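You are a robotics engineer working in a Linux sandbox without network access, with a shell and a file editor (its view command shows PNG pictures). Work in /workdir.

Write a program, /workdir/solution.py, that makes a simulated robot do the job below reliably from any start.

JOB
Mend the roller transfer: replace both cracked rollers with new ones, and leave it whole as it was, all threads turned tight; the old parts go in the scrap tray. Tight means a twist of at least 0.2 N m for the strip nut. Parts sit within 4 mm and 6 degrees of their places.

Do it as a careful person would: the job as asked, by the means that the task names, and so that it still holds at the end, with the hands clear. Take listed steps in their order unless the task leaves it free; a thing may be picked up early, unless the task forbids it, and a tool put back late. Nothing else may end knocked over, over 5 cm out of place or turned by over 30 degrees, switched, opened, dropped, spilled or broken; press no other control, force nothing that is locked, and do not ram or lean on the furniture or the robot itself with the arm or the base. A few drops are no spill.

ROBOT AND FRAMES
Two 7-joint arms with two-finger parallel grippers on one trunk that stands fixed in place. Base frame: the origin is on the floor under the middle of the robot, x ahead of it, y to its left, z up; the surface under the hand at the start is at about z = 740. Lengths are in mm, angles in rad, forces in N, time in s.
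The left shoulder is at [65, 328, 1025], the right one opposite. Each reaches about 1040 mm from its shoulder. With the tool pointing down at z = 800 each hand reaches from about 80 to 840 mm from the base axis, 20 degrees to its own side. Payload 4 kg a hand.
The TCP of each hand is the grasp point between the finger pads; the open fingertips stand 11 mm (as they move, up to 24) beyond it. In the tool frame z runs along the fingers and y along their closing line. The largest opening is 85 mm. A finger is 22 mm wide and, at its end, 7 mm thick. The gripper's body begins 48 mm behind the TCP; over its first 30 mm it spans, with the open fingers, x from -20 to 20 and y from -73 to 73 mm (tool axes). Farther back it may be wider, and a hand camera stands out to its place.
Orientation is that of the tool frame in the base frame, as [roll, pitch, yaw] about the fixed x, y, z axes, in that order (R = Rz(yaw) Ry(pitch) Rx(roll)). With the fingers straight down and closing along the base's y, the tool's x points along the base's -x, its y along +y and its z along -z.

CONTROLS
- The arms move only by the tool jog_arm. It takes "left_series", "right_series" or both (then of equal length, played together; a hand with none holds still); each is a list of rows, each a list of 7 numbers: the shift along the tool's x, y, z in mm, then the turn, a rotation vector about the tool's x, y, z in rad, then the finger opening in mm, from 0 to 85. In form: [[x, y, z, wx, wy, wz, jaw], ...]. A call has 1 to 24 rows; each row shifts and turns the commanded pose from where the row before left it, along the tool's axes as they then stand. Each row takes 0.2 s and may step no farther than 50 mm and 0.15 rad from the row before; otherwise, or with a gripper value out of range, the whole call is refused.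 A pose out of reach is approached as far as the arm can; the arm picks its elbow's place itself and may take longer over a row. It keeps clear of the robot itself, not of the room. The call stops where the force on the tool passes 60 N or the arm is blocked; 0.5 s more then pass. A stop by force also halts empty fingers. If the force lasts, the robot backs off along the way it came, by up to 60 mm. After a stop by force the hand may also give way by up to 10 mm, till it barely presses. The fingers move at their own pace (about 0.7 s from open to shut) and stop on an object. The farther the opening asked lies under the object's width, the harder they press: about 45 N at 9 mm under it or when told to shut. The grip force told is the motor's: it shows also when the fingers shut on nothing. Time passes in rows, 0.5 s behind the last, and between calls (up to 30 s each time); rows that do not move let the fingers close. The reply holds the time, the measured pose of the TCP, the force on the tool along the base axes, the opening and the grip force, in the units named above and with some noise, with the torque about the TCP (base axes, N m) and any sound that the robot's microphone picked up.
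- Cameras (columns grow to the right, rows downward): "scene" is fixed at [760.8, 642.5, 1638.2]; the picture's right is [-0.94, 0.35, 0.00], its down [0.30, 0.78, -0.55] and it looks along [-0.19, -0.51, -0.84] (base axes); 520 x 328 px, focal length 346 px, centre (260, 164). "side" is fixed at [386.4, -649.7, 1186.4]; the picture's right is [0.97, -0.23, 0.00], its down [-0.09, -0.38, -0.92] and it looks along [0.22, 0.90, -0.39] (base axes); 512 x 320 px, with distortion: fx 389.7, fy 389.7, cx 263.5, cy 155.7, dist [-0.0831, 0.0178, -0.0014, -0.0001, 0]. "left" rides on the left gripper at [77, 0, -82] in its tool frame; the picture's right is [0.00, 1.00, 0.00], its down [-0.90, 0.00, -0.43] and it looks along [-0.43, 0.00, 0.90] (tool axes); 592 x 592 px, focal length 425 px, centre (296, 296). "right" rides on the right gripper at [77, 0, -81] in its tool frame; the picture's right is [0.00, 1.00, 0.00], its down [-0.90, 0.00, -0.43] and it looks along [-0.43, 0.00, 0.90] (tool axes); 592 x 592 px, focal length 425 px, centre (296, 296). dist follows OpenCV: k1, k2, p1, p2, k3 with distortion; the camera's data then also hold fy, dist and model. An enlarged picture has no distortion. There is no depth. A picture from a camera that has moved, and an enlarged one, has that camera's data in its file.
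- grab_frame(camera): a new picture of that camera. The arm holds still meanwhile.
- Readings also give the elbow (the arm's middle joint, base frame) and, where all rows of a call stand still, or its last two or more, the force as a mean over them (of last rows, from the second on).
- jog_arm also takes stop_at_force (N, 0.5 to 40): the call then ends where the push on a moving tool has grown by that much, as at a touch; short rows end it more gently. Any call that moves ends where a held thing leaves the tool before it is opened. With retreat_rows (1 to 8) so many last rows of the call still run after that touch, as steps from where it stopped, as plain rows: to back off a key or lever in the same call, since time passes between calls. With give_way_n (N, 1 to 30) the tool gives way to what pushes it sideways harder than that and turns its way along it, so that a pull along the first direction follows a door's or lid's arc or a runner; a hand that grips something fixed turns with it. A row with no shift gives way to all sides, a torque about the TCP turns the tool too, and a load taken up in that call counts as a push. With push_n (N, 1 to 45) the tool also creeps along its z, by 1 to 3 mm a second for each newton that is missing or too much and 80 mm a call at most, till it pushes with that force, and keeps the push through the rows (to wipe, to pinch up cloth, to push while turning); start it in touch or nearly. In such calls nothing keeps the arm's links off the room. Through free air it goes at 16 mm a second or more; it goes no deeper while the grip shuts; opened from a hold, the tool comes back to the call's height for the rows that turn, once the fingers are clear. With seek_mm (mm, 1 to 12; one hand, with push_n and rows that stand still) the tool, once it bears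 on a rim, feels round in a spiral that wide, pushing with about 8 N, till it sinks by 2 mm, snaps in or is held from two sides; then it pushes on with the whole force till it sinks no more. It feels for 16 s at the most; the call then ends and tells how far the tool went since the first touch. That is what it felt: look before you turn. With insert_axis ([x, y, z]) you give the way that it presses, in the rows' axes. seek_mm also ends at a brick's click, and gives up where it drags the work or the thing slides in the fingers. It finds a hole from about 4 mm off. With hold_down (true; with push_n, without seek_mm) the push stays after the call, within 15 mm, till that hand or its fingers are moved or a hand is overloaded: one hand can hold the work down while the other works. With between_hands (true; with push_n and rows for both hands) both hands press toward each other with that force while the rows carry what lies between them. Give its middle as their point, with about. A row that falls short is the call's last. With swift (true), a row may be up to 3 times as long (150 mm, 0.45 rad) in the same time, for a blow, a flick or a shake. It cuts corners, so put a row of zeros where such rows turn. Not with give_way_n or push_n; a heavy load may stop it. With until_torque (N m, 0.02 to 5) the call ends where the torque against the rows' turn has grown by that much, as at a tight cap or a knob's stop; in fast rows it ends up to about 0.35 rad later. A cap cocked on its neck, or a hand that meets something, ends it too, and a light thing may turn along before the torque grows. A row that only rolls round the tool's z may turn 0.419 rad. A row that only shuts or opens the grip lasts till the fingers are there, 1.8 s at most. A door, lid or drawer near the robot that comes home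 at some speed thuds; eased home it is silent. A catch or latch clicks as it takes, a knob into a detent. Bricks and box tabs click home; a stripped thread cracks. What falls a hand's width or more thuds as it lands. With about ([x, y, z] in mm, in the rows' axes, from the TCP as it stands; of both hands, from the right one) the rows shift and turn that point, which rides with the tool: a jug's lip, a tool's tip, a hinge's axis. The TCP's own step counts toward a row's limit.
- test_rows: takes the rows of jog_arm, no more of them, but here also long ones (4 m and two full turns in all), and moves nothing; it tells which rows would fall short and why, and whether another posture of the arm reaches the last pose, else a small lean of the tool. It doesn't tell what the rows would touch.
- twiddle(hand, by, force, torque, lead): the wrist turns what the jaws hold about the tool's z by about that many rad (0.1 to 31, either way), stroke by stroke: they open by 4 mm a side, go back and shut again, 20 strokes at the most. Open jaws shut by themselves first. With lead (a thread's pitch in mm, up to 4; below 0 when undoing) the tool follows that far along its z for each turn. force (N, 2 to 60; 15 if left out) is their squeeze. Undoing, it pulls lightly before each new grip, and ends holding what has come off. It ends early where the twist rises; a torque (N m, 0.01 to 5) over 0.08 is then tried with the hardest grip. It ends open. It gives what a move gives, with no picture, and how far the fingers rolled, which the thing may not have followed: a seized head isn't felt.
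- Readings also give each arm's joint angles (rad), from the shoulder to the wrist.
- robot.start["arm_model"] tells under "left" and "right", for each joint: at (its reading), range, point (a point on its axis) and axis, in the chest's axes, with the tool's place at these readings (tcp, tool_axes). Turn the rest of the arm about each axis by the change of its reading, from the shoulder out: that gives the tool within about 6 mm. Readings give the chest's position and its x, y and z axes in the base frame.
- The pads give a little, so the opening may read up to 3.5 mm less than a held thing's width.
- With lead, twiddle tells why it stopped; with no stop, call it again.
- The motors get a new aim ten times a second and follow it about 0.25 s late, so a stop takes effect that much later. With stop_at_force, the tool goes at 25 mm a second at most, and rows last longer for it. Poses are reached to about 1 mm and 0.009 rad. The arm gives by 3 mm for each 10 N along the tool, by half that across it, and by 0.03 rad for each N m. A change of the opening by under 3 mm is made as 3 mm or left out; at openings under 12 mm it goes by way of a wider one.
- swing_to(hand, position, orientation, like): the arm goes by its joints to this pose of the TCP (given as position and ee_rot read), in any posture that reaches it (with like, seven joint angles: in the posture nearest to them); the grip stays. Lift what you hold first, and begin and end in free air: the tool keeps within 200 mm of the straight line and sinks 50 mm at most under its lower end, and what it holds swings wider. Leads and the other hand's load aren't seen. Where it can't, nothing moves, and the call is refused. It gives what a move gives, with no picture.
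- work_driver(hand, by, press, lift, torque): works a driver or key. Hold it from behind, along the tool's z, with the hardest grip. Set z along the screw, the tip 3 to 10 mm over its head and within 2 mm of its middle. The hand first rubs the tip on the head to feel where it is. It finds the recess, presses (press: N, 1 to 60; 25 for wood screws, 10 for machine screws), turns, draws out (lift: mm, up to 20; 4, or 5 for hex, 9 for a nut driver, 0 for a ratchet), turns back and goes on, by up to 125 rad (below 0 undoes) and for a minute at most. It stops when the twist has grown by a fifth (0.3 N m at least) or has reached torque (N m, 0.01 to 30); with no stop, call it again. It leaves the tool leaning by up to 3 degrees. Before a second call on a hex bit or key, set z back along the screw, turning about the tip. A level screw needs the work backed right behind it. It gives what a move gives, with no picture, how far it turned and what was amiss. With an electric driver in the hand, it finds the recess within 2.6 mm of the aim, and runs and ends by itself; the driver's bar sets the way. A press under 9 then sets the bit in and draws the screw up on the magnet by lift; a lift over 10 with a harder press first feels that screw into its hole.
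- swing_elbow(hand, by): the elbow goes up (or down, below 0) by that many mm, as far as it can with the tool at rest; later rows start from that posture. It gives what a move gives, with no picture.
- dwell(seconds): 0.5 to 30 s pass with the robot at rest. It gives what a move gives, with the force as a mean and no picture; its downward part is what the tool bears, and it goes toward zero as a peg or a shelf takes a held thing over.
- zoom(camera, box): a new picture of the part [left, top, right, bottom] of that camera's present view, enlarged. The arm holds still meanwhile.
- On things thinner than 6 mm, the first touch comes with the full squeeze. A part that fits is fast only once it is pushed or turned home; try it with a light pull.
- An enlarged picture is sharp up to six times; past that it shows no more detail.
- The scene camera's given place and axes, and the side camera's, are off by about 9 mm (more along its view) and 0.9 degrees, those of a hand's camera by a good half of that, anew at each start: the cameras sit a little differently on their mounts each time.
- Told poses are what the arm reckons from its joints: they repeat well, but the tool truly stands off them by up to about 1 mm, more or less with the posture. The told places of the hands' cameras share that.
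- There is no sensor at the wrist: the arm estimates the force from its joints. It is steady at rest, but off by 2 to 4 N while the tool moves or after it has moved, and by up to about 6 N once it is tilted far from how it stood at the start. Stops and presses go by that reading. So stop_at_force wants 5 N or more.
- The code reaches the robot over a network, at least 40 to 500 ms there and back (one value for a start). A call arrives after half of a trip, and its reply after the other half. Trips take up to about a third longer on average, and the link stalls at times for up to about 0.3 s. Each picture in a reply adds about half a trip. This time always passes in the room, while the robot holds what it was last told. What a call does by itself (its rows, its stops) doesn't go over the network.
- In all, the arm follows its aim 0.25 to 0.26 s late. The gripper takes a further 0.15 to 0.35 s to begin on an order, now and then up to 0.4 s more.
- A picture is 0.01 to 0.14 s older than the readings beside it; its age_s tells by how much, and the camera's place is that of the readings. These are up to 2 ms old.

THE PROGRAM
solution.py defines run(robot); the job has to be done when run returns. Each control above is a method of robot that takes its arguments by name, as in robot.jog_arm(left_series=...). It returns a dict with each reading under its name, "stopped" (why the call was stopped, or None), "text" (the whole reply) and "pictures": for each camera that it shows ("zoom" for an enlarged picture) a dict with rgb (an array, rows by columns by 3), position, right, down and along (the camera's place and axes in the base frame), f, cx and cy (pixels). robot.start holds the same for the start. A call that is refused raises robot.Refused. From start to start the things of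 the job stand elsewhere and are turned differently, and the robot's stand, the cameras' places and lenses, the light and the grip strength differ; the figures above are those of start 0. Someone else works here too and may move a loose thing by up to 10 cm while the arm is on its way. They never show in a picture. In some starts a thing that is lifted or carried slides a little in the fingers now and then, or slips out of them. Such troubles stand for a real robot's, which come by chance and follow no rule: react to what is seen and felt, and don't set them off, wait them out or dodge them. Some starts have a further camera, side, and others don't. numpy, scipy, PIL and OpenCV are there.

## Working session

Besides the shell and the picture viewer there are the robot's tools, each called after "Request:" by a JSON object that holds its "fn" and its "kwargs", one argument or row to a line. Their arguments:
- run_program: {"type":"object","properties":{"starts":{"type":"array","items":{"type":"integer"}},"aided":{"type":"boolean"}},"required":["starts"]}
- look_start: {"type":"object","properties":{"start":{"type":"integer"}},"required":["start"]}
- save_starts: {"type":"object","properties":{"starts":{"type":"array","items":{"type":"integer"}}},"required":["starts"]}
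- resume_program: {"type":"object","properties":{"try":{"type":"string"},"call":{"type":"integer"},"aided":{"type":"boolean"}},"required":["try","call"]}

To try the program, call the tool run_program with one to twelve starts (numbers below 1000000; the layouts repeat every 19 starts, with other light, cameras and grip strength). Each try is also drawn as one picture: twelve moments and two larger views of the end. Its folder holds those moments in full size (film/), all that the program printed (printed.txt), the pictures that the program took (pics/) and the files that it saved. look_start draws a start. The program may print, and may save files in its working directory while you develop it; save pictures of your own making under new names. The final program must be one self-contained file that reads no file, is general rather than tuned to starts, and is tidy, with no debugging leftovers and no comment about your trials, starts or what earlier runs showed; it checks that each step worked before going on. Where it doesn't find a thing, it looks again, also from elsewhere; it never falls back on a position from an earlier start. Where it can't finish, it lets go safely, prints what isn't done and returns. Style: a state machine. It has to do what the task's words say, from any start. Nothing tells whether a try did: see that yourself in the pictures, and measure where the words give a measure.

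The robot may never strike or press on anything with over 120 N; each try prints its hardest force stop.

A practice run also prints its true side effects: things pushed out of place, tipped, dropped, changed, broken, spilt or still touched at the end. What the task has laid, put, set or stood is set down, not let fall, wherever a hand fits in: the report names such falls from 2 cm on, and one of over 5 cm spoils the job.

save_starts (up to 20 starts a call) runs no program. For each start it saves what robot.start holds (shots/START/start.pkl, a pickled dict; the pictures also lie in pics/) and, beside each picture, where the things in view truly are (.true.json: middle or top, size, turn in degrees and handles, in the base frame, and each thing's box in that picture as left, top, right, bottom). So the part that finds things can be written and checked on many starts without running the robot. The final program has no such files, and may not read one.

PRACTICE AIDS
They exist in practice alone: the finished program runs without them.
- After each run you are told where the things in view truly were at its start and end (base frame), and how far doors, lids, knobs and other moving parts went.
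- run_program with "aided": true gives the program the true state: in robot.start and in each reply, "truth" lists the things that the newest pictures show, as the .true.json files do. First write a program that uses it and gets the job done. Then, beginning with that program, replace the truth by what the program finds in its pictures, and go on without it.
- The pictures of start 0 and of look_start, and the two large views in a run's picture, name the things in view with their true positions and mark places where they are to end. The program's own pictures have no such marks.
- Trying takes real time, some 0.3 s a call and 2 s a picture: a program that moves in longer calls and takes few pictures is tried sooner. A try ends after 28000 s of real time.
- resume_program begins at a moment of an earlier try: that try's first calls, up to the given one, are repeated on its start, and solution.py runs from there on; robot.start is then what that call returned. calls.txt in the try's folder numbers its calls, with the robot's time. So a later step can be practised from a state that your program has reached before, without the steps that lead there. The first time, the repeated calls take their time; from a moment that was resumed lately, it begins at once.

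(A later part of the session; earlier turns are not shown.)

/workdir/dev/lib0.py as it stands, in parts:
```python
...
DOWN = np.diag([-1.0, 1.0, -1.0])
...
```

```bash
cd /workdir; python3 -c "
import json,pickle,numpy as np
for i in range(19):
    s=pickle.load(open(f'shots/{i}/start.pkl','rb'))
    print(i,s['left_joint angles'],s['right_joint angles'],s['left_ee_rot'][2],s['right_ee_rot'][2])
"
cat > dev/kin.py <<'EOF'
import numpy as np
from scipy.spatial.transform import Rotation as Rot
class Kin:
    def __init__(s, m, chest):
        s.q0=np.array(m['at']); s.P=np.array(m['point'])+chest; s.A=np.array(m['axis']); s.A/=np.linalg.norm(s.A,axis=1)[:,None]
        s.tcp=np.array(m['tcp'])+chest; s.R0=np.array(m['tool_axes']).T; s.rng=np.array(m['range'])
    def fk(s,q):
        R=np.eye(3); t=np.zeros(3); pts=[]; ax=[]
        for P,A,d in zip(s.P,s.A,np.array(q)-s.q0):
            p=R@P+t; a=R@A; pts.append(p); ax.append(a)
            Q=Rot.from_rotvec(a*d).as_matrix(); R=Q@R; t=Q@(t-p)+p
        return R@s.tcp+t, R@s.R0, np.array(pts), np.array(ax)
    def ik(s,p,R,q,pref=None,n=100):
        q=np.array(q,float)
        for i in range(n):
            pc,Rc,pts,ax=s.fk(q)
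            e=np.r_[(p-pc)/300,Rot.from_matrix(R@Rc.T).as_rotvec()]
            J=np.vstack([np.cross(ax,pc-pts).T/300,ax.T])
            Ji=J.T@np.linalg.inv(J@J.T+1e-3*np.eye(6))
            dq=Ji@e
            if pref is not None and i<n-20: dq+=(np.eye(7)-np.linalg.pinv(J)@J)@(pref-q)*0.3
            q=np.clip(q+dq*min(1,0.3/(np.abs(dq).max()+1e-9)),s.rng[:,0],s.rng[:,1])
        return q,np.linalg.norm(e)*300
EOF
python3 - <<'EOF'
import sys,pickle; sys.path.insert(0,'dev')
from kin import *; from lib0 import *
np.set_printoptions(precision=2,suppress=True)
s=pickle.load(open('shots/0/start.pkl','rb'))
for h,sg in (('left',1),('right',-1)):
    k=Kin(s['arm_model'][h],np.array(s['chest position']))
    print(h,k.fk(np.zeros(7))[0],k.fk(np.zeros(7))[2],k.fk(np.zeros(7))[3], k.fk(np.zeros(7))[1])
    for p in ([500,150*sg,900],[689,0,825],[450,-100*sg,800],[600,450*sg,800]):
        for pref in ([0,.8,0,1.5,0,1,1.57],[0,.8,0,1.5,0,1,-1.57]):
            q,e=k.ik(np.array(p),DOWN,pref,np.array(pref)); print(p,q,round(e,1),k.fk(q)[2][3])
EOF
```

```text
0 [2.049, -0.698, 1.312, 1.669, 0.675, 1.662, 2.402] [0.25, 0.37, -0.408, 1.4, 0.147, 1.4, 2.484] 3.142 -3.141
1 [0.11, 0.368, -0.562, 1.463, 0.197, 1.367, 2.461] [-0.613, 0.606, -1.377, 1.442, 0.593, 1.567, 2.416] 3.141 -3.141
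2 [0.017, 0.152, -0.361, 1.569, 0.054, 1.431, 2.758] [-0.07, 0.337, -0.719, 1.513, 0.225, 1.375, 2.478] -3.14 -3.14
3 [-0.265, 0.552, -0.942, 1.401, 0.449, 1.408, 2.471] [-0.04, 0.356, -0.723, 1.464, 0.236, 1.41, 2.454] 3.136 3.141
4 [-0.464, 0.707, -1.236, 1.384, 0.663, 1.499, 2.409] [-0.017, 0.349, -0.707, 1.4, 0.225, 1.475, 2.461] -3.14 3.142
5 [0.073, 0.298, -0.496, 1.522, 0.143, 1.356, 2.56] [-0.403, 0.321, -1.061, 1.496, 0.281, 1.485, 2.484] 3.141 -3.142
6 [0.038, 0.293, -0.543, 1.489, 0.152, 1.401, 2.555] [-0.672, 0.325, -1.325, 1.511, 0.316, 1.548, 2.496] 3.141 3.141
7 [0.52, 0.565, 1.148, 1.506, -0.518, 1.405, -2.484] [0.22, 0.368, -0.459, 1.342, 0.161, 1.468, 2.473] 3.14 3.141
8 [-0.808, 0.663, -1.525, 1.616, 0.663, 1.506, 2.384] [0.066, 0.579, -0.637, 1.225, 0.335, 1.438, 2.477] -3.14 3.142
9 [0.426, 0.375, 0.883, 1.641, -0.3, 1.269, -2.628] [0.239, 0.463, -0.607, 1.192, 0.257, 1.56, 2.342] -3.14 3.141
10 [-0.456, 0.557, -1.164, 1.396, 0.506, 1.511, 2.461] [-0.089, 0.557, -0.787, 1.281, 0.387, 1.456, 2.478] -3.14 -3.141
11 [-0.749, 0.469, -1.265, 1.548, 0.449, 1.456, 2.604] [0.024, 0.328, -0.637, 1.37, 0.194, 1.506, 2.494] 3.141 -3.141
12 [-0.126, 0.229, -0.639, 1.485, 0.136, 1.473, 2.627] [-0.703, 0.552, -1.381, 1.463, 0.543, 1.564, 2.492] -3.14 3.141
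13 [-0.67, 0.611, -1.342, 1.588, 0.6, 1.428, 2.421] [-0.279, 0.543, -0.96, 1.361, 0.438, 1.457, 2.482] 3.14 3.14
14 [0.15, 0.297, -0.422, 1.461, 0.122, 1.41, 2.566] [-0.23, 0.279, -0.824, 1.482, 0.206, 1.468, 2.55] -3.14 -3.14
15 [-0.686, 0.487, -1.234, 1.534, 0.461, 1.447, 2.573] [0.201, 0.349, -0.464, 1.304, 0.154, 1.524, 2.492] -3.14 -3.141
16 [-0.665, 0.471, -1.508, 1.538, 0.473, 1.571, 2.306] [-0.023, 0.339, -0.689, 1.426, 0.215, 1.452, 2.477] -3.141 -3.142
17 [0.113, 0.326, -0.524, 1.386, 0.162, 1.471, 2.512] [-0.428, 0.585, -1.107, 1.501, 0.529, 1.381, 2.429] 3.142 -3.142
18 [-0.009, 0.29, -0.614, 1.391, 0.166, 1.513, 2.545] [-0.113, 0.29, -0.73, 1.4, 0.192, 1.525, 2.536] -3.14 3.14
left [  59.75  328.64 2069.42] [[  59.8   330.    896.4 ]
 [  59.81  335.41 1024.8 ]
 [  59.82  341.74 1235.21]
 [  59.84  335.41 1445.59]
 [  59.8   329.02 1654.03]
 [  59.79  328.81 1759.92]
 [  59.74  328.63 1927.42]] [[ 0.  0. -1.]
 [ 0.  1.  0.]
 [-0. -0.  1.]
 [ 0.  1.  0.]
 [-0. -0.  1.]
 [ 0.  1.  0.]
 [-0. -0.  1.]] [[-1. -0. -0.]
 [ 0. -1. -0.]
 [-0. -0.  1.]]
[500, 150, 900] [ 0.1   0.59 -0.45  1.62  0.29  1.    2.5 ] 0.0 [ 289.99  313.71 1376.74]
[500, 150, 900] [ 0.9   0.64  0.83  1.65 -0.52  1.09 -3.05] 2.3 [ 223.85  133.63 1358.98]
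[689, 0, 825] [ 0.46  1.24 -0.13  0.42  0.13  1.48  2.63] 0.0 [ 419.29  159.35 1161.74]
[689, 0, 825] [ 0.65  1.28  0.93  0.46 -0.88  1.57 -3.05] 112.7 [ 388.17   92.72 1138.99]
[450, -100, 800] [ 0.66  0.91 -0.33  1.3   0.32  0.98  2.09] 0.0 [ 325.59  130.72 1283.17]
[450, -100, 800] [ 1.4   1.3   1.45  1.34 -1.28  1.52 -3.05] 54.2 [ 137.82  -69.44 1132.46]
[600, 450, 800] [-0.46  0.88 -0.44  1.42  0.42  0.93  3.05] 0.1 [ 347.1   478.32 1294.2 ]
[600, 450, 800] [-0.    0.85  0.4   1.44 -0.37  0.93 -2.64] 0.0 [ 377.73  336.02 1300.48]
right [  60.05 -328.73 2069.48] [[  59.8  -330.    896.4 ]
 [  59.77 -335.36 1024.8 ]
 [  59.84 -341.78 1235.18]
 [  59.81 -335.38 1445.6 ]
 [  59.88 -329.   1654.11]
 [  59.88 -328.86 1759.98]
 [  59.97 -328.67 1927.48]] [[ 0.  0.  1.]
 [ 0.  1.  0.]
 [-0.  0. -1.]
 [-0.  1.  0.]
 [-0.  0. -1.]
 [ 0.  1.  0.]
 [-0.  0. -1.]] [[-1.  0.  0.]
 [-0. -1. -0.]
 [ 0. -0.  1.]]
[500, -150, 900] [ 0.1   0.59 -0.45  1.62  0.29  1.    2.5 ] 0.0 [ 289.97 -313.72 1376.74]
[500, -150, 900] [ 0.9   0.64  0.83  1.65 -0.52  1.09 -3.05] 2.3 [ 223.84 -133.63 1358.97]
[689, 0, 825] [ 0.46  1.24 -0.13  0.42  0.13  1.48  2.63] 0.0 [ 419.26 -159.33 1161.71]
[689, 0, 825] [ 0.65  1.28  0.93  0.46 -0.88  1.57 -3.05] 112.8 [ 388.18  -92.77 1138.97]
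[450, 100, 800] [ 0.66  0.91 -0.33  1.3   0.32  0.98  2.09] 0.0 [ 325.56 -130.73 1283.18]
[450, 100, 800] [ 1.4   1.3   1.45  1.34 -1.28  1.52 -3.05] 54.2 [ 137.82   69.43 1132.4 ]
[600, -450, 800] [-0.46  0.88 -0.44  1.42  0.42  0.93  3.05] 0.1 [ 347.08 -478.36 1294.17]
[600, -450, 800] [-0.    0.85  0.4   1.44 -0.37  0.93 -2.64] 0.0 [ 377.72 -336.03 1300.46]
```

```bash
cd /workdir; python3 -c "
import json
for i in (4,8,10):
  for c in ['scene','side','left','right']:
    for t in json.load(open(f'shots/{i}/pics/000_{c}.true.json'))['things']:
        if t['name']=='leaflet': print(i,c,t)
"
cat > dev/lib1.py <<'EOF'
import time, pickle
import numpy as np, cv2
from scipy.spatial.transform import Rotation as Rot
np.set_printoptions(precision=2, suppress=True, linewidth=200)
UP = np.array([0., 0., 1.])
def rot(v): return Rot.from_rotvec(v).as_matrix()
def rotvec(R): return Rot.from_matrix(R).as_rotvec()
def Rz(a): return rot([0, 0, a])
def tool(yaw, lean=0.): return Rz(yaw) @ rot([0, -lean, 0]) @ np.diag([1., -1., -1.])
def reach(w): return float(np.interp(w, [0, 14, 26, 40, 60, 85], [24.2, 24.2, 24., 22.6, 18.9, 11.]))
class Arm:
    def __init__(s, robot, side, state):
        s.r = robot; s.h = side; s.st = state
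        s.cp, s.cR = s.pose(); s.jaw = min(85., s.get('width'))
        m = robot.start['arm_model'][side] if 'arm_model' in robot.start else None
        if m:
            chest = np.array(robot.start['chest position'])
            s.q0=np.array(m['at']); s.P=np.array(m['point'])+chest; s.A=np.array(m['axis']); s.A/=np.linalg.norm(s.A,axis=1)[:,None]
            s.tcp=np.array(m['tcp'])+chest; s.R0=np.array(m['tool_axes']).T; s.rng=np.array(m['range'])
    def get(s, k): return s.st[s.h + '_' + k]
    def pose(s): return np.array(s.get('position'), float), Rot.from_euler('xyz', s.get('ee_rot')).as_matrix()
    def call(s, name, **k):
        r = getattr(s.r, name)(**k); s.st.update(r); return r
    def rep(s, tag=''):
        p,R=s.pose()
        print(tag, 't',s.st['time'], s.h[0], p, 'err',p-s.cp, np.degrees(rotvec(R@s.cR.T)), 'F', s.get('ft_force'), 'M', s.get('moment'), 'w', s.get('width'), s.get('finger_force'), (s.st['stopped'] or '')[:150])
    def fk(s,q):
        R=np.eye(3); t=np.zeros(3); pts=[]; ax=[]
        for P,A,d in zip(s.P,s.A,np.array(q)-s.q0):
            p=R@P+t; a=R@A; pts.append(p); ax.append(a)
            Q=rot(a*d); R=Q@R; t=Q@(t-p)+p
        return R@s.tcp+t, R@s.R0, np.array(pts), np.array(ax)
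    def ik(s,p,R,pref,n=80):
        q=np.array(pref,float)
        for i in range(n):
            pc,Rc,pts,ax=s.fk(q)
            e=np.r_[(p-pc)/300,rotvec(R@Rc.T)]
            J=np.vstack([np.cross(ax,pc-pts).T/300,ax.T])
            dq=J.T@np.linalg.solve(J@J.T+1e-3*np.eye(6),e)
            if i<n-20: dq+=(np.eye(7)-np.linalg.pinv(J)@J)@((pref-q)*[0,0,1,0,1,0,0])*0.3
            q=np.clip(q+dq*min(1,0.3/(np.abs(dq).max()+1e-9)),s.rng[:,0],s.rng[:,1])
        return q
    def swing(s, p, R):
        p=np.array(p,float)
        q=s.ik(p,R,np.array([0.3,.6,0,1.5,0,1,0]))
        s.call('swing_to', hand=s.h, position=list(map(float,p)), orientation=list(map(float,Rot.from_matrix(R).as_euler('xyz'))), like=list(map(float,q)))
        s.cp, s.cR = p, R
        s.rep('swing'); print('   want',q,'got',s.get('joint angles'))
    def play(s, poses, **k):
        """poses: list of (p, R, jaw)"""
        for i in range(0, len(poses), 24):
            rows=[]; p0,R0=s.cp,s.cR; path=[(p0,R0)]
            for p,R,j in poses[i:i+24]:
                rows.append([*map(float,R0.T@(p-p0)),*map(float,rotvec(R0.T@R)),float(j)]); p0,R0=p,R; path.append((p,R))
            r=s.call('jog_arm', **{s.h+'_series':rows}, **k)
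            s.cp,s.cR,s.jaw=p0,R0,rows[-1][6]
            if r['stopped']:
                s.cp,s.cR=s.nearest(path); return r
        return r
    def nearest(s, path):
        p,R=s.pose(); best=None
        for (pa,Ra),(pb,Rb) in zip(path,path[1:]):
            d=np.r_[pb-pa,100*rotvec(Rb@Ra.T)]; e=np.r_[p-pa,100*rotvec(R@Ra.T)]
            t=np.clip(d@e/(d@d+1e-9),0,1); c=np.linalg.norm(e-t*d)
            if best is None or c<best[0]: best=(c,pa+t*d[:3],rot(t*d[3:]/100)@Ra)
        return best[1:]
    def line(s, p, R=None, jaw=None, step=45., astep=0.14):
        R = s.cR if R is None else R; jaw = s.jaw if jaw is None else jaw
        p=np.array(p,float); w=rotvec(R@s.cR.T)
        n=int(max(1,np.ceil(np.linalg.norm(p-s.cp)/step),np.ceil(np.linalg.norm(w)/astep)))
        return [(s.cp+(p-s.cp)*t, rot(w*t)@s.cR, jaw) for t in np.arange(1,n+1)/n]
    def go(s, p, R=None, jaw=None, step=45., astep=0.14, **k):
        return s.play(s.line(p,R,jaw,step,astep), **k)
    def grip(s, jaw): return s.play([(s.cp,s.cR,jaw)])
    def screw(s, c, ang, dz=0., astep=0.14, jaw=None):
        n=int(max(1,np.ceil(abs(ang)/astep)))
        return [(c+Rz(ang*t)@(s.cp-c)+UP*dz*t, Rz(ang*t)@s.cR, s.jaw if jaw is None else jaw) for t in np.arange(1,n+1)/n]
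    def pic(s, name=None, box=None, cam=None):
        cam=cam or s.h
        if box is None: r=s.r.grab_frame(camera=cam); p=r['pictures'][cam]
        else: r=s.r.zoom(camera=cam, box=[int(b) for b in box]); p=r['pictures']['zoom']
        p=dict(p); p['tool']=s.pose(); p['width']=s.get('width'); p['truth']=r.get('truth'); p['hand']=s.h
        if name:
            cv2.imwrite(name+'.png', p['rgb'][..., ::-1]); pickle.dump(p, open(name+'.pkl','wb'))
        return p
def proj(p, X):
    d = np.asarray(X,float) - p['position']; z = d @ p['along']
    return np.stack([p['cx'] + p['f']*(d@p['right'])/z, p['cy'] + p['f']*(d@p['down'])/z], -1)
def truth(a, names=('strip nut',), near=None):
    p=a.pic()
    print('  TRUTH',[(t['name'],t['centre'],t['yaw'],t['tilt']) for t in p['truth'] if t['name'] in names and 'centre' in t and (near is None or np.linalg.norm(np.array(t['centre'])-near)<40)])
def extra(r):
    base=('time','left_p','left_e','left_f','left_m','left_w','left_joint ','right_p','right_e','right_f','right_m','right_w','right_joint ','chest','left joints','right joints')
    x=[l for l in r['text'].split('\n') if not l.startswith(base)]
    if x: print('  >>',x)
def arms(robot):
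    st=dict(robot.start); return Arm(robot,'left',st),Arm(robot,'right',st)
EOF
cat dev/lib1.py > solution.py; cat >> solution.py <<'EOF'
def run(robot):
    t0=time.time()
    L,R=arms(robot)
    nuts=sorted([np.array(t['centre']) for t in robot.start['truth'] if t['name']=='strip nut'],key=lambda c:c[0])
    c=nuts[-1].copy(); c[2]=808
    R.go([350,-450,1050])
    L.swing([c[0]-150,c[1],1050],tool(0,0))
    L.pic('o1'); print([t for t in L.pic()['truth'] if t['name']=='leaflet'])
    head=np.arctan2(c[1]-330,c[0]-60); lean=0.3; half=0.8
    T=tool(head-half,lean); p=c-T[:,2]*20
    L.go(p+UP*80,T,jaw=40); L.rep('above'); print(L.get('joint angles'))
    L.pic('o2')
    L.go(p); L.rep('at'); L.pic('o3')
    print('wall',time.time()-t0)
    for i in range(27):
        L.grip(0); 
        if i<3: L.rep('grip')
        if i==0:
            for j in range(4):
                L.play(L.screw(c,0.05)); L.rep('  first')
            r=L.play(L.screw(c,2*half-0.2,2*half/6.283))
        else: r=L.play(L.screw(c,2*half,2*half/6.283))
        L.rep('turn %d'%i); extra(r)
        if i in(0,3): print(L.get('joint angles')); truth(L,near=c)
        if i>=22:
            L.go(L.cp+UP*2.5); L.rep('  pull'); truth(L,near=c); L.go(L.cp-UP*2.5)
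        if i==26: break
        L.grip(36)
        L.play(L.screw(c,-2*half))
    print('wall',time.time()-t0)
    L.go(L.cp+UP*15,step=3,stop_at_force=10); L.rep('lift'); L.pic('o4')
EOF
```

```text
4 scene {'name': 'leaflet', 'centre': [891.0, 125.0, 873.0], 'size': [420.0, 193.0, 265.0], 'yaw': -95.0, 'tilt': 0, 'foot_top_z': [740.0, 1005.0], 'box': [52, 149, 227, 328]}
4 side {'name': 'leaflet', 'centre': [891.0, 125.0, 873.0], 'size': [420.0, 193.0, 265.0], 'yaw': -95.0, 'tilt': 0, 'foot_top_z': [740.0, 1005.0], 'box': [244, 83, 356, 190]}
4 left {'name': 'leaflet', 'centre': [891.0, 125.0, 873.0], 'size': [420.0, 193.0, 265.0], 'yaw': -95.0, 'tilt': 0, 'foot_top_z': [740.0, 1005.0], 'box': [0, 414, 383, 592]}
4 right {'name': 'leaflet', 'centre': [891.0, 125.0, 873.0], 'size': [420.0, 193.0, 265.0], 'yaw': -95.0, 'tilt': 0, 'foot_top_z': [740.0, 1005.0], 'box': [324, 441, 592, 592]}
8 scene {'name': 'leaflet', 'centre': [854.0, 2.0, 873.0], 'size': [420.0, 193.0, 265.0], 'yaw': -106.0, 'tilt': 0, 'foot_top_z': [740.0, 1005.0], 'box': [258, 0, 446, 195]}
8 side {'name': 'leaflet', 'centre': [854.0, 2.0, 873.0], 'size': [420.0, 193.0, 265.0], 'yaw': -106.0, 'tilt': 0, 'foot_top_z': [740.0, 1005.0], 'box': [87, 54, 243, 185]}
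8 left {'name': 'leaflet', 'centre': [854.0, 2.0, 873.0], 'size': [420.0, 193.0, 265.0], 'yaw': -106.0, 'tilt': 0, 'foot_top_z': [740.0, 1005.0], 'box': [0, 439, 234, 592]}
8 right {'name': 'leaflet', 'centre': [854.0, 2.0, 873.0], 'size': [420.0, 193.0, 265.0], 'yaw': -106.0, 'tilt': 0, 'foot_top_z': [740.0, 1005.0], 'box': [200, 359, 592, 592]}
10 scene {'name': 'leaflet', 'centre': [900.0, -98.0, 873.0], 'size': [420.0, 193.0, 265.0], 'yaw': -94.0, 'tilt': 0, 'foot_top_z': [740.0, 1005.0], 'box': [311, 42, 518, 250]}
10 side {'name': 'leaflet', 'centre': [900.0, -98.0, 873.0], 'size': [420.0, 193.0, 265.0], 'yaw': -94.0, 'tilt': 0, 'foot_top_z': [740.0, 1005.0], 'box': [104, 73, 250, 186]}
10 left {'name': 'leaflet', 'centre': [900.0, -98.0, 873.0], 'size': [420.0, 193.0, 265.0], 'yaw': -94.0, 'tilt': 0, 'foot_top_z': [740.0, 1005.0], 'box': [0, 443, 207, 592]}
10 right {'name': 'leaflet', 'centre': [900.0, -98.0, 873.0], 'size': [420.0, 193.0, 265.0], 'yaw': -94.0, 'tilt': 0, 'foot_top_z': [740.0, 1005.0], 'box': [144, 425, 562, 592]}
```

Request:
{"fn": "run_program", "kwargs": {
  "starts": [3],
  "aided": true
}}

```text
start 3: the program ran to its end; ended at 266 s after 137 calls; force stops 0; side effects: none; picture: runs/006_start3/film.png
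truly, at the start (base frame, mm): white roller middle [670.0, 110.0, 777.0], turned -90.0 degrees; white roller middle [700.0, -264.0, 765.0], turned -90.0 degrees; white roller middle [670.0, 22.0, 777.0], turned -90.0 degrees; white roller middle [670.0, -22.0, 777.0], turned -90.0 degrees; white roller middle [700.0, -316.0, 765.0], turned -90.0 degrees; white roller middle [670.0, -110.0, 777.0], turned -90.0 degrees; guide strip middle [601.0, 0.0, 792.0], turned -90.0 degrees; guide strip middle [739.0, 0.0, 792.0], turned -90.0 degrees; strip nut middle [601.0, 0.0, 805.0], turned -90.0 degrees; strip nut middle [739.0, 0.0, 805.0], turned -90.0 degrees; cracked roller middle [670.0, 66.0, 777.0], turned -90.0 degrees; cracked roller middle [670.0, -66.0, 777.0], turned -90.0 degrees; scrap tray top [640.0, 337.0, 744.0], turned -101.0 degrees; scrap tray middle [640.0, 337.0, 760.0], turned -101.0 degrees
truly, at the end (base frame, mm): white roller middle [670.0, 110.0, 777.0], turned -90.0 degrees; white roller middle [700.0, -264.0, 765.0], turned -90.0 degrees; white roller middle [670.0, 22.0, 777.0], turned -90.0 degrees; white roller middle [670.0, -22.0, 777.0], turned -90.0 degrees; white roller middle [700.0, -316.0, 765.0], turned -90.0 degrees; white roller middle [670.0, -110.0, 777.0], turned -90.0 degrees; guide strip middle [601.0, 0.0, 792.0], turned -90.0 degrees; guide strip middle [739.0, 0.0, 792.0], turned -90.0 degrees; strip nut middle [601.0, 0.0, 805.0], turned -90.0 degrees; strip nut middle [739.0, 0.0, 809.0], turned -106.0 degrees; cracked roller middle [670.0, 66.0, 777.0], turned -90.0 degrees; cracked roller middle [670.0, -66.0, 777.0], turned -90.0 degrees; scrap tray top [640.0, 337.0, 744.0], turned -101.0 degrees; leaflet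 middle [976.0, 94.0, 873.0], turned -83.0 degrees; scrap tray middle [640.0, 337.0, 760.0], turned -101.0 degrees
41.1 
turn 17 t 177.7 l [748.1 -19.7 843.9] err [ 14.66 -17.69  12.21] [-1.49 -0.97 -0.46] F [1.5, -0.4, -0.3] M [0.06, 0.26, 0.19] w 0.0 40.4 
turn 18 t 186.5 l [748.5 -21.3 845.3] err [ 15.06 -19.29  13.35] [-1.19 -0.98 -0.26] F [0.1, 0.3, 0.3] M [0.01, 0.06, 0.14] w 0.0 41.1 
turn 19 t 194.9 l [749.4 -21.2 845.6] err [ 15.96 -19.19  13.4 ] [-1.42 -0.82 -0.6 ] F [-0.3, 1.3, 0.0] M [-0.11, 0.03, 0.06] w 0.0 40.5 
turn 20 t 203.7 l [750.3 -21.9 847. ] err [ 16.86 -19.89  14.55] [-1.45 -1.07 -0.46] F [0.5, 0.7, 1.2] M [-0.03, 0.16, 0.03] w 0.0 41.0 
turn 21 t 212.6 l [751.1 -22.5 847.3] err [ 17.66 -20.49  14.59] [-1.65 -0.84 -0.49] F [1.4, 0.7, 0.2] M [-0.08, 0.19, 0.09] w 0.0 40.8 
turn 22 t 221.2 l [752.8 -22.3 848.4] err [ 19.36 -20.29  15.44] [-1.29 -0.71 -0.37] F [0.4, 1.0, 0.4] M [-0.11, 0.04, 0.13] w 0.0 40.6 
  pull t 221.9 l [752.3 -21.9 850.8] err [ 18.86 -19.89  15.34] [-1.38 -0.62 -0.39] F [0.2, 0.8, 0.8] M [-0.15, 0.12, 0.11] w 0.0 41.3 
  TRUTH [('strip nut', [739.0, 0.0, 809.0], -106.0, 0)]
turn 23 t 231.4 l [752.9 -22.5 849.2] err [ 19.46 -20.49  15.98] [-1.33 -0.6  -0.37] F [0.4, 0.8, -0.8] M [-0.01, 0.07, 0.11] w 0.0 41.4 
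  pull t 232.2 l [753.1 -22.3 851.3] err [ 19.66 -20.29  15.58] [-1.33 -0.6  -0.49] F [0.4, 0.6, -1.7] M [-0.12, 0.02, 0.11] w 0.0 41.0 
  TRUTH [('strip nut', [739.0, 0.0, 809.0], -106.0, 0)]
turn 24 t 241.6 l [754.5 -22.9 850.2] err [ 21.06 -20.89  16.73] [-1.38 -0.62 -0.56] F [0.4, 1.0, -0.9] M [-0.14, 0.04, 0.08] w 0.0 40.5 
  pull t 242.7 l [753.5 -23.  852.5] err [ 20.06 -20.99  16.53] [-1.38 -0.62 -0.5 ] F [1.5, 1.4, -0.3] M [-0.21, 0.23, 0.06] w 0.0 40.6 
  TRUTH [('strip nut', [739.0, 0.0, 809.0], -106.0, 0)]
turn 25 t 252.3 l [755.  -23.5 850.8] err [ 21.56 -21.49  17.07] [-1.6  -0.83 -0.25] F [0.4, 0.5, 0.0] M [0.01, 0.04, 0.18] w 0.0 40.4 
  pull t 253.0 l [755.  -23.2 852.9] err [ 21.56 -21.19  16.67] [-1.55 -0.81 -0.34] F [0.6, 1.0, -0.1] M [-0.09, 0.11, 0.09] w 0.0 41.4 
  TRUTH [('strip nut', [739.0, 0.0, 809.0], -106.0, 0)]
turn 26 t 262.5 l [755.7 -23.  851.1] err [ 22.26 -20.99  17.12] [-1.54 -0.81 -0.23] F [0.5, 0.2, -0.9] M [0.01, -0.01, 0.06] w 0.0 40.9 
  pull t 263.2 l [755.4 -23.5 853.9] err [ 21.96 -21.49  17.42] [-1.55 -0.81 -0.34] F [0.8, 0.3, -0.9] M [0.02, -0.02, 0.08] w 0.0 40.6 
  TRUTH [('strip nut', [739.0, 0.0, 809.0], -106.0, 0)]
wall 300.9889085292816
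lift t 265.6 l [755.7 -23.2 866.9] err [ 22.26 -21.19  17.92] [-1.55 -0.81 -0.34] F [0.1, 1.0, -0.1] M [0.02, 0.07, 0.01] w 0.0 40.5
```

```bash
cd /workdir; cut -c1-250 $(ls -d runs/* | tail -1)/printed.txt | head -32
```

```text
swing t 13.4 l [ 588.8    0.4 1050.1] err [-0.2  0.4  0.1] [-0.21  0.11  0.  ] F [1.2, 0.5, -0.9] M [-0.05, 0.26, -0.03] w 85.1 0.0 
   want [ 0.56  0.84 -0.    0.55 -0.    1.74 -0.56] got [0.553, 0.841, 0.002, 0.557, -0.005, 1.744, -0.553]
[]
above t 16.2 l [736.9   5.5 908.5] err [-0.25 -0.11  1.39] [-0.19 -0.15 -0.29] F [0.4, -0.7, -0.6] M [-0.02, 0.04, -0.09] w 40.3 0.0 
[0.284, 1.122, -0.302, 0.492, 0.042, 1.344, 0.86]
at t 17.4 l [736.7   5.8 827.2] err [-0.45  0.19  0.09] [-0.14  0.05 -0.06] F [1.9, 0.8, 0.0] M [-0.12, 0.26, -0.07] w 40.3 0.1 
wall 18.046908378601074
grip t 18.9 l [736.4   5.7 827. ] err [-0.75  0.09 -0.11] [-0.17  0.15 -0.04] F [2.2, 0.1, 0.3] M [-0.2, 0.4, -0.04] w 24.3 50.4 
  first t 19.6 l [736.2   5.5 827.2] err [-0.67 -0.01  0.09] [-0.18  0.14 -0.15] F [1.1, 0.8, -0.4] M [-0.23, 0.13, -0.14] w 24.0 50.5 
  first t 20.4 l [735.9   5.3 827.2] err [-0.7  -0.1   0.09] [-0.29  0.09 -0.04] F [2.2, 0.8, -0.4] M [-0.21, 0.37, -0.24] w 24.0 50.8 
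  first t 21.1 l [735.5   5.1 826.8] err [-0.83 -0.17 -0.31] [-0.19  0.12 -0.21] F [2.0, 0.8, -0.9] M [-0.17, 0.42, -0.19] w 24.0 50.8 
  first t 21.9 l [735.2   4.9 826.8] err [-0.87 -0.23 -0.31] [-0.14  0.02 -0.12] F [1.0, 1.2, -1.5] M [-0.29, 0.26, -0.15] w 24.0 50.5 
turn 0 t 24.4 l [732.5  -3.2 827.5] err [-0.94 -1.19  0.14] [-0.13  0.26  0.24] F [-2.9, 1.4, 0.2] M [-0.36, 0.38, 0.07] w 24.0 50.9 
[0.635, 1.161, 0.302, 0.648, -0.054, 1.162, -0.873]
  TRUTH [('strip nut', [739.0, 0.0, 806.0], -1.0, 0)]
grip t 30.2 l [736.6   5.6 827.9] err [-0.55 -0.01  0.54] [-0.21 -0.1  -0.02] F [-2.3, 1.8, 0.1] M [-0.27, 0.35, 0.0] w 24.0 50.6 
turn 1 t 33.2 l [732.3  -3.1 828.3] err [-1.14 -1.09  0.68] [-0.08  0.28 -0.2 ] F [-5.0, 1.3, 0.6] M [-0.14, 0.31, 0.15] w 24.0 51.3 
grip t 39.1 l [736.9   4.6 829.2] err [-0.25 -1.01  1.58] [ 0.01 -0.03 -0.14] F [-1.0, 1.5, -1.3] M [-0.44, 0.27, -0.24] w 24.0 50.7 
turn 2 t 42.0 l [733.3  -2.8 829.7] err [-0.14 -0.79  1.83] [-0.07  0.28 -0.08] F [-5.2, 3.3, 2.9] M [-0.05, 0.17, 0.07] w 24.0 50.6 
turn 3 t 51.1 l [734.2  -2.7 829.7] err [ 0.76 -0.69  1.57] [ 0.06  0.08 -0.07] F [-4.5, 2.6, 2.0] M [-0.13, 0.22, 0.01] w 24.0 50.8 
[0.628, 1.159, 0.284, 0.639, -0.035, 1.166, -0.873]
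  TRUTH [('strip nut', [739.0, 0.0, 806.0], -92.0, 0)]
turn 4 t 60.0 l [734.8  -2.3 830.4] err [ 1.36 -0.29  2.02] [ 0.02  0.19 -0.24] F [-2.1, 3.4, 1.4] M [-0.18, 0.33, 0.1] w 24.0 50.4 
turn 5 t 68.6 l [735.6  -2.  831.8] err [2.16 0.01 3.17] [ 0.14  0.35 -0.13] F [-5.1, 4.5, 2.1] M [-0.13, 0.24, 0.09] w 24.0 50.4 
turn 6 t 77.3 l [736.5  -1.8 831.7] err [3.06 0.21 2.81] [ 0.07  0.39 -0.15] F [-6.1, 5.3, 3.0] M [-0.14, 0.03, 0.09] w 24.0 51.0 
turn 7 t 86.1 l [737.1  -1.5 832.3] err [3.66 0.51 3.16] [0.23 0.27 0.06] F [-4.1, 5.7, 1.4] M [-0.2, 0.42, 0.09] w 24.0 50.8 
turn 8 t 95.2 l [737.8  -1.4 832.8] err [4.36 0.61 3.4 ] [ 0.15  0.66 -0.21] F [-5.1, 5.9, 0.8] M [-0.06, 0.38, 0.13] w 24.0 50.6 
turn 9 t 104.1 l [738.7  -1.1 833.7] err [5.26 0.91 4.05] [ 0.25  0.7  -0.06] F [-6.3, 8.0, 1.9] M [-0.19, 0.4, 0.16] w 24.0 50.4 
turn 10 t 112.7 l [739.3  -0.9 834.5] err [5.86 1.11 4.59] [ 0.44  0.65 -0.13] F [-9.6, 8.8, 3.6] M [-0.23, 0.42, 0.02] w 24.0 50.7 
turn 11 t 122.0 l [740.6  -0.4 835.2] err [7.16 1.61 5.04] [ 0.39  0.63 -0.32] F [-5.8, 7.3, 3.0] M [0.11, 0.3, 0.03] w 24.0 50.9 
turn 12 t 130.8 l [742.1   0.1 836. ] err [8.66 2.11 5.58] [ 0.35  0.74 -0.03] F [-6.6, 8.2, 2.3] M [-0.13, 0.21, 0.07] w 24.0 50.9 
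turn 13 t 140.0 l [742.5   0.3 836.6] err [9.06 2.31 5.93] [0.37 0.68 0.08] F [-7.8, 9.4, 3.7] M [0.1, 0.19, 0.1] w 24.0 50.6 
```

```bash
cd /workdir; python3 -c "
import cv2,numpy as np
d='runs/006_start3/'
cv2.imwrite('v/t.png',np.hstack([cv2.imread(d+n+'.png') for n in ('o1','o2','o3')]))"
cat dev/lib1.py > solution.py; cat >> solution.py <<'EOF'
def run(robot):
    L,R=arms(robot)
    R.go([350,-450,1050])
    for c,lean,grip,astep in (([739,0,900],0.3,False,.14),([739,0,900],0.3,True,.14),([600,0,900],0.3,False,.14),([600,0,900],0.3,False,.07),([600,0,900],0.,False,.14)):
        c=np.array(c,float); head=np.arctan2(c[1]-330,c[0]-60); half=0.8
        T=tool(head-half,lean); p=c-T[:,2]*20
        print(c,lean,grip,astep)
        L.swing(p,T)
        for i in range(4):
            if grip: L.grip(20)
            L.play(L.screw(c,2*half,astep=astep)); a=L.pose()[0]-L.cp
            if grip: L.grip(36)
            L.play(L.screw(c,-2*half,astep=astep)); print('  ',a,L.pose()[0]-L.cp,np.degrees(rotvec(L.pose()[1]@L.cR.T)))
EOF
```

```text
(no output)
```

View /workdir/v/t.png

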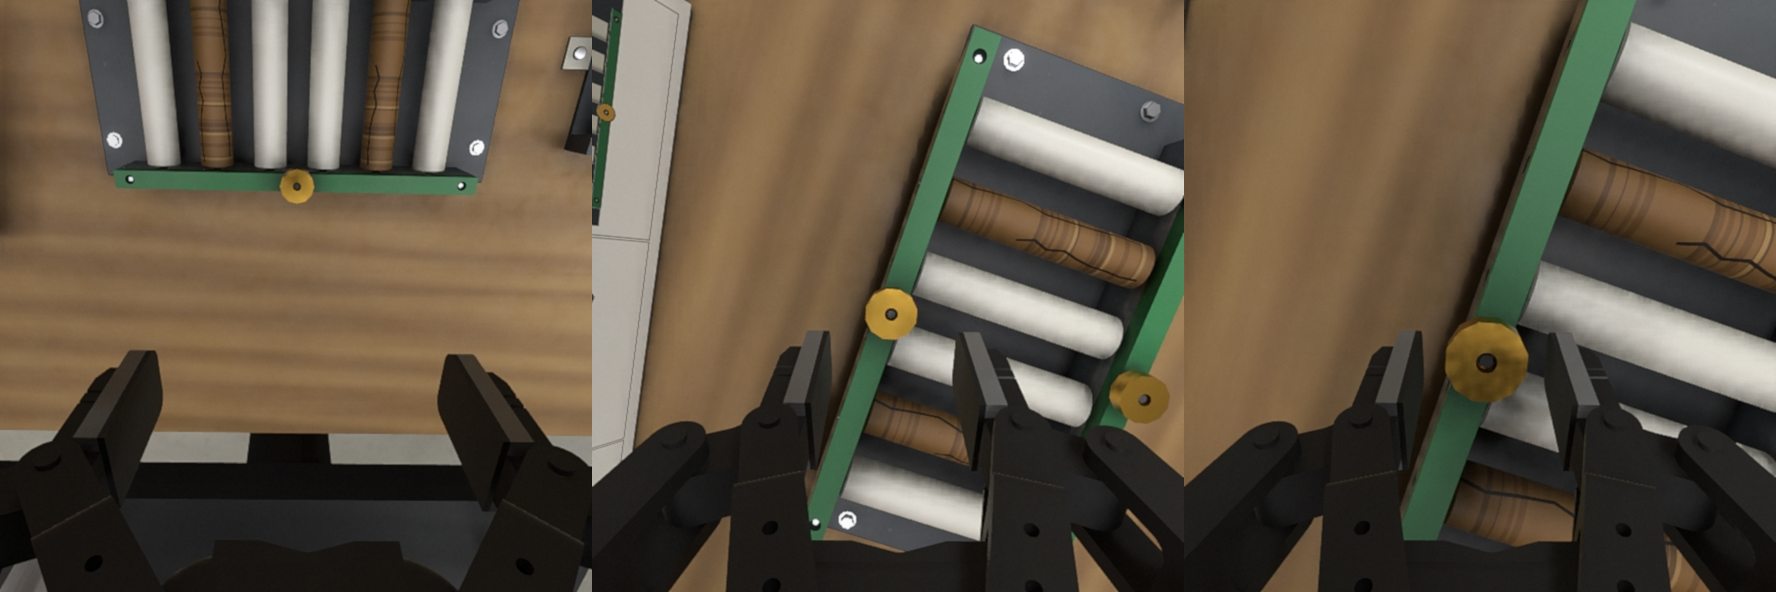

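Request:
{"fn": "run_program", "kwargs": {
  "starts": [3],
  "aided": true
}}

```text
start 3: the program ran to its end; ended at 162 s after 54 calls; force stops 0; side effects: none; picture: runs/007_start3/film.png
truly, at the start (base frame, mm): white roller middle [670.0, 110.0, 777.0], turned -90.0 degrees; white roller middle [700.0, -264.0, 765.0], turned -90.0 degrees; white roller middle [670.0, 22.0, 777.0], turned -90.0 degrees; white roller middle [670.0, -22.0, 777.0], turned -90.0 degrees; white roller middle [700.0, -316.0, 765.0], turned -90.0 degrees; white roller middle [670.0, -110.0, 777.0], turned -90.0 degrees; guide strip middle [601.0, 0.0, 792.0], turned -90.0 degrees; guide strip middle [739.0, 0.0, 792.0], turned -90.0 degrees; strip nut middle [601.0, 0.0, 805.0], turned -90.0 degrees; strip nut middle [739.0, 0.0, 805.0], turned -90.0 degrees; cracked roller middle [670.0, 66.0, 777.0], turned -90.0 degrees; cracked roller middle [670.0, -66.0, 777.0], turned -90.0 degrees; scrap tray top [640.0, 337.0, 744.0], turned -101.0 degrees; scrap tray middle [640.0, 337.0, 760.0], turned -101.0 degrees
truly, at the end (base frame, mm): white roller middle [670.0, 110.0, 777.0], turned -90.0 degrees; white roller middle [700.0, -264.0, 765.0], turned -90.0 degrees; white roller middle [670.0, 22.0, 777.0], turned -90.0 degrees; white roller middle [670.0, -22.0, 777.0], turned -90.0 degrees; white roller middle [700.0, -316.0, 765.0], turned -90.0 degrees; white roller middle [670.0, -110.0, 777.0], turned -90.0 degrees; guide strip middle [601.0, 0.0, 792.0], turned -90.0 degrees; guide strip middle [739.0, 0.0, 792.0], turned -90.0 degrees; strip nut middle [601.0, 0.0, 805.0], turned -90.0 degrees; strip nut middle [739.0, 0.0, 805.0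], turned -90.0 degrees; cracked roller middle [670.0, 66.0, 777.0], turned -90.0 degrees; cracked roller middle [670.0, -66.0, 777.0], turned -90.0 degrees; scrap tray top [640.0, 337.0, 744.0], turned -101.0 degrees; scrap tray middle [640.0, 337.0, 760.0], turned -101.0 degrees; leaflet middle [976.0, 94.0, 873.0], turned -83.0 degrees
 -0.41] [-0.03 -0.1   0.05] F [0.4, 1.0, -1.4] M [-0.29, -0.04, 0.0] w 85.1 0.0 
   want [ 0.33  1.11 -0.12  0.45 -0.13  1.39  0.9 ] got [0.323, 1.108, -0.134, 0.464, -0.11, 1.379, 0.888]
   [ 0.26 -0.49  0.39] [ 0.65 -0.41 -0.01] [-0.1  -0.07 -0.25]
   [ 0.66 -0.89  1.39] [ 1.45 -0.21  2.29] [-0.21 -0.09  0.09]
   [ 1.56 -0.99  2.09] [ 2.05 -0.71  1.79] [-0.08 -0.12 -0.01]
   [ 2.16 -1.59  2.49] [ 2.45 -1.31  2.29] [-0.06  0.19 -0.21]
[739.   0. 900.] 0.3 True 0.14
swing t 34.1 l [737.3   5.7 919. ] err [ 0.15  0.09 -0.11] [-0.06  0.19 -0.1 ] F [1.9, -1.0, -0.4] M [0.01, 0.22, -0.04] w 85.1 0.0 
   want [ 0.33  1.11 -0.12  0.45 -0.13  1.39  0.9 ] got [0.321, 1.117, -0.138, 0.445, -0.11, 1.393, 0.892]
   [ 0.06 -1.19  0.99] [0.55 0.19 1.29] [ 0.03 -0.08 -0.35]
   [ 0.86 -0.49  1.19] [ 1.35 -0.11  1.29] [ 0.17 -0.15 -0.09]
   [ 1.46 -1.19  2.39] [ 1.75 -0.61  2.19] [ 0.06 -0.19 -0.26]
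   [ 1.96 -1.99  2.09] [ 3.35 -0.91  2.19] [-0.21 -0.28 -0.09]
[600.   0. 900.] 0.3 False 0.14
swing t 70.8 l [598.4   5.6 919.9] err [-0.3  -0.17  0.79] [-0.26 -0.15  0.23] F [2.3, 1.1, -0.3] M [-0.14, 0.25, -0.01] w 35.8 0.0 
   want [ 0.35  0.74 -0.14  1.24 -0.17  0.99  0.98] got [0.33, 0.735, -0.178, 1.25, -0.141, 0.976, 0.963]
   [ 0.02 -0.83  0.99] [ 1.1  -0.37  0.59] [-0.05 -0.04 -0.3 ]
   [ 1.02 -1.03  1.29] [ 1.7  -0.87  1.79] [-0.05 -0.32 -0.22]
   [ 1.72 -0.23  2.19] [ 2.6  -1.07  2.49] [-0.22 -0.07 -0.02]
   [ 2.62 -2.23  2.89] [ 3.5  -1.97  2.69] [-0.16  0.17  0.03]
[600.   0. 900.] 0.3 False 0.07
swing t 95.4 l [598.5   5.6 919.7] err [-0.2  -0.17  0.59] [-0.13  0.06  0.06] F [1.8, -0.4, -0.4] M [-0.05, 0.19, -0.1] w 35.8 0.0 
   want [ 0.35  0.74 -0.14  1.24 -0.17  0.99  0.98] got [0.33, 0.74, -0.18, 1.239, -0.138, 0.986, 0.962]
   [-0.28  0.27  0.19] [-0.1  -0.27  0.29] [-0.09 -0.11 -0.17]
   [-0.68  0.27  0.39] [-0.8   0.53 -0.21] [0.09 0.11 0.06]
   [-0.68  0.47  0.49] [-1.4   1.63  0.39] [-0.07 -0.22 -0.25]
   [-1.68  0.67  0.39] [-2.2   1.33 -0.21] [ 0.02 -0.08  0.29]
[600.   0. 900.] 0.0 False 0.14
swing t 138.6 l [599.7  -0.2 919.3] err [-0.3 -0.2 -0.7] [-0.12  0.01  0.09] F [-0.8, 1.0, -1.2] M [-0.1, -0.04, 0.09] w 35.8 0.0 
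   want [ 0.55  0.88 -0.    0.89 -0.    1.37  0.8 ] got [0.536, 0.881, -0.026, 0.894, 0.017, 1.365, 0.791]
   [-0.2 -0.4 -0.3] [ 0.7  0.1 -0.6] [ 0.22  0.08 -0.25]
   [-0.4 -0.2 -0.3] [ 0.2  0.4 -0.4] [ 0.13 -0.06 -0.14]
   [ 0.  -0.7 -0.6] [ 0.4  0.4 -0.1] [-0.09 -0.11 -0.14]
   [-0.3 -0.2  0.2] [ 0.2 -0.3 -0.6] [ 0.12 -0.01 -0.03]
```

```bash
cd /workdir; python3 - <<'EOF'
s=open('dev/lib1.py').read()
s=s.replace("""                rows.append([*map(float,R0.T@(p-p0)),*map(float,rotvec(R0.T@R)),float(j)]); p0,R0=p,R; path.append((p,R))""",
"""                d=np.round(R0.T@(p-p0),1); w=np.round(rotvec(R0.T@R),3)
                rows.append([*map(float,d),*map(float,w),float(j)]); p0,R0=p0+R0@d,R0@rot(w); path.append((p0,R0))""")
open('dev/lib1.py','w').write(s)
EOF
cat dev/lib1.py > solution.py; cat >> solution.py <<'EOF'
def run(robot):
    t0=time.time()
    L,R=arms(robot)
    nuts=sorted([np.array(t['centre']) for t in robot.start['truth'] if t['name']=='strip nut'],key=lambda c:c[0])
    c=nuts[-1].copy(); c[2]=808
    R.go([350,-450,1050])
    L.swing([c[0]-150,c[1],1050],tool(0,0))
    head=np.arctan2(c[1]-330,c[0]-60); lean=0.3; half=0.8
    T=tool(head-half,lean); p=c-T[:,2]*20
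    L.go(p+UP*80,T,jaw=40); L.rep('above')
    L.go(p); L.rep('at')
    for i in range(27):
        L.grip(0); 
        r=L.play(L.screw(c,2*half,2*half/6.283))
        L.rep('turn %d'%i); extra(r)
        if i>=22:
            L.go(L.cp+UP*2.5); L.rep('  pull'); truth(L,near=c); L.go(L.cp-UP*2.5)
        if i==26: break
        L.grip(36)
        L.play(L.screw(c,-2*half))
    print('wall',time.time()-t0)
    L.go(L.cp+UP*15,step=3,stop_at_force=10); L.rep('lift'); L.pic('o4')
EOF
```

```text
(no output)
```

Request:
{"fn": "run_program", "kwargs": {
  "starts": [3],
  "aided": true
}}

```text
start 3: the program ran to its end; ended at 254 s after 127 calls; force stops 0; side effects: roller nut is still touched; picture: runs/008_start3/film.png
truly, at the start (base frame, mm): white roller middle [670.0, 110.0, 777.0], turned -90.0 degrees; white roller middle [700.0, -264.0, 765.0], turned -90.0 degrees; white roller middle [670.0, 22.0, 777.0], turned -90.0 degrees; white roller middle [670.0, -22.0, 777.0], turned -90.0 degrees; white roller middle [700.0, -316.0, 765.0], turned -90.0 degrees; white roller middle [670.0, -110.0, 777.0], turned -90.0 degrees; guide strip middle [601.0, 0.0, 792.0], turned -90.0 degrees; guide strip middle [739.0, 0.0, 792.0], turned -90.0 degrees; strip nut middle [601.0, 0.0, 805.0], turned -90.0 degrees; strip nut middle [739.0, 0.0, 805.0], turned -90.0 degrees; cracked roller middle [670.0, 66.0, 777.0], turned -90.0 degrees; cracked roller middle [670.0, -66.0, 777.0], turned -90.0 degrees; scrap tray top [640.0, 337.0, 744.0], turned -101.0 degrees; scrap tray middle [640.0, 337.0, 760.0], turned -101.0 degrees
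truly, at the end (base frame, mm): white roller middle [670.0, 110.0, 777.0], turned -90.0 degrees; white roller middle [700.0, -264.0, 765.0], turned -90.0 degrees; white roller middle [670.0, 22.0, 777.0], turned -90.0 degrees; white roller middle [670.0, -22.0, 777.0], turned -90.0 degrees; white roller middle [700.0, -316.0, 765.0], turned -90.0 degrees; white roller middle [670.0, -110.0, 777.0], turned -90.0 degrees; guide strip middle [601.0, 0.0, 792.0], turned -90.0 degrees; guide strip middle [739.0, 0.0, 792.0], turned -90.0 degrees; strip nut middle [601.0, 0.0, 805.0], turned -90.0 degrees; strip nut middle [741.0, 1.0, 826.0], turned 178.0 degrees; cracked roller middle [670.0, 66.0, 777.0], turned -90.0 degrees; cracked roller middle [670.0, -66.0, 777.0], turned -90.0 degrees; scrap tray top [640.0, 337.0, 744.0], turned -101.0 degrees; leaflet middle [976.0, 94.0, 873.0], turned -83.0 degrees; scrap tray middle [640.0, 337.0, 760.0], turned -101.0 degrees
.0, 0.6, 0.5] M [0.0, 0.27, 0.07] w 24.0 51.0 
turn 17 t 166.4 l [731.7  -3.7 832.3] err [-1.74 -1.28  0.66] [0.09 0.07 0.  ] F [-2.9, 1.4, 0.0] M [-0.14, 0.04, 0.03] w 24.0 50.6 
turn 18 t 175.3 l [732.   -3.5 832.2] err [-1.43 -1.04  0.27] [-0.13  0.17  0.12] F [-3.2, 0.8, 0.4] M [-0.06, 0.08, -0.02] w 24.0 51.0 
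turn 19 t 183.7 l [731.9  -3.3 832.5] err [-1.5  -0.85  0.28] [ 0.08 -0.06  0.27] F [-2.8, 1.2, 0.1] M [-0.07, 0.14, 0.03] w 24.0 50.9 
turn 20 t 192.1 l [731.7  -3.3 833.4] err [-1.72 -0.9   0.89] [-0.04 -0.1  -0.05] F [-2.5, 0.9, 2.4] M [-0.12, 0.31, 0.09] w 24.0 50.6 
turn 21 t 201.1 l [732.6  -3.1 833.2] err [-0.88 -0.72  0.37] [-0.13  0.17  0.01] F [-2.5, -0.5, -0.3] M [-0.1, 0.14, 0.1] w 24.0 50.4 
turn 22 t 209.9 l [731.8  -3.2 833.8] err [-1.65 -0.74  0.68] [ 0.13 -0.04  0.06] F [-4.1, 0.8, 1.5] M [-0.11, 0.11, 0.12] w 24.0 50.9 
  pull t 210.7 l [731.8  -3.2 833.9] err [-1.61 -0.72 -1.72] [-0.02  0.03 -0.03] F [-3.7, -0.3, -1.8] M [-0.14, -0.02, 0.12] w 24.0 51.5 
  TRUTH [('strip nut', [739.0, 0.0, 811.0], 177.0, 0)]
turn 23 t 220.0 l [732.5  -3.2 834.2] err [-0.98 -0.7   0.89] [ 0.08 -0.06  0.16] F [-1.6, 0.3, 1.6] M [-0.28, 0.24, -0.06] w 24.0 50.7 
  pull t 220.8 l [732.6  -3.2 834.2] err [-0.84 -0.68 -1.61] [0.09 0.07 0.06] F [-2.6, 0.3, -0.9] M [-0.3, 0.16, -0.02] w 24.0 50.8 
  TRUTH [('strip nut', [739.0, 0.0, 811.0], -91.0, 0)]
turn 24 t 230.6 l [732.6  -3.3 833.7] err [-0.91 -0.79  0.19] [-0.02  0.03  0.25] F [-1.2, 1.6, -1.0] M [-0.39, 0.23, 0.1] w 24.0 50.9 
  pull t 231.4 l [732.9  -2.9 835.9] err [-0.57 -0.38 -0.11] [-0.01  0.03  0.03] F [-1.7, 0.8, -2.0] M [-0.3, 0.11, 0.1] w 24.0 50.9 
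  TRUTH [('strip nut', [740.0, 0.0, 814.0], -2.0, 1)]
turn 25 t 240.7 l [732.3  -3.3 833.8] err [-1.21 -0.79  0.  ] [-0.13 -0.01  0.22] F [-3.8, 0.0, 0.0] M [-0.05, 0.13, 0.09] w 24.0 50.6 
  pull t 241.5 l [732.7  -3.2 836. ] err [-0.77 -0.68 -0.29] [-0.13 -0.01  0.11] F [-3.3, 0.4, -0.7] M [-0.11, 0.1, 0.08] w 24.0 51.0 
  TRUTH [('strip nut', [740.0, 0.0, 814.0], 88.0, 0)]
turn 26 t 250.7 l [732.4  -3.5 834.6] err [-1.1  -0.99  0.52] [0.24 0.13 0.34] F [-3.4, 1.3, 0.6] M [-0.19, 0.1, 0.19] w 24.0 50.9 
  pull t 251.5 l [732.4  -3.5 835.6] err [-1.06 -0.97 -0.98] [0.2  0.23 0.34] F [-2.3, 1.2, -1.5] M [-0.2, 0.11, 0.19] w 24.0 50.7 
  TRUTH [('strip nut', [739.0, 0.0, 812.0], 179.0, 1)]
wall 312.1665096282959
lift t 253.9 l [733.5  -2.3 849. ] err [ 0.03  0.22 -0.05] [0.33 0.04 0.13] F [0.3, -0.2, -1.2] M [0.01, 0.01, 0.04] w 24.0 50.3
```

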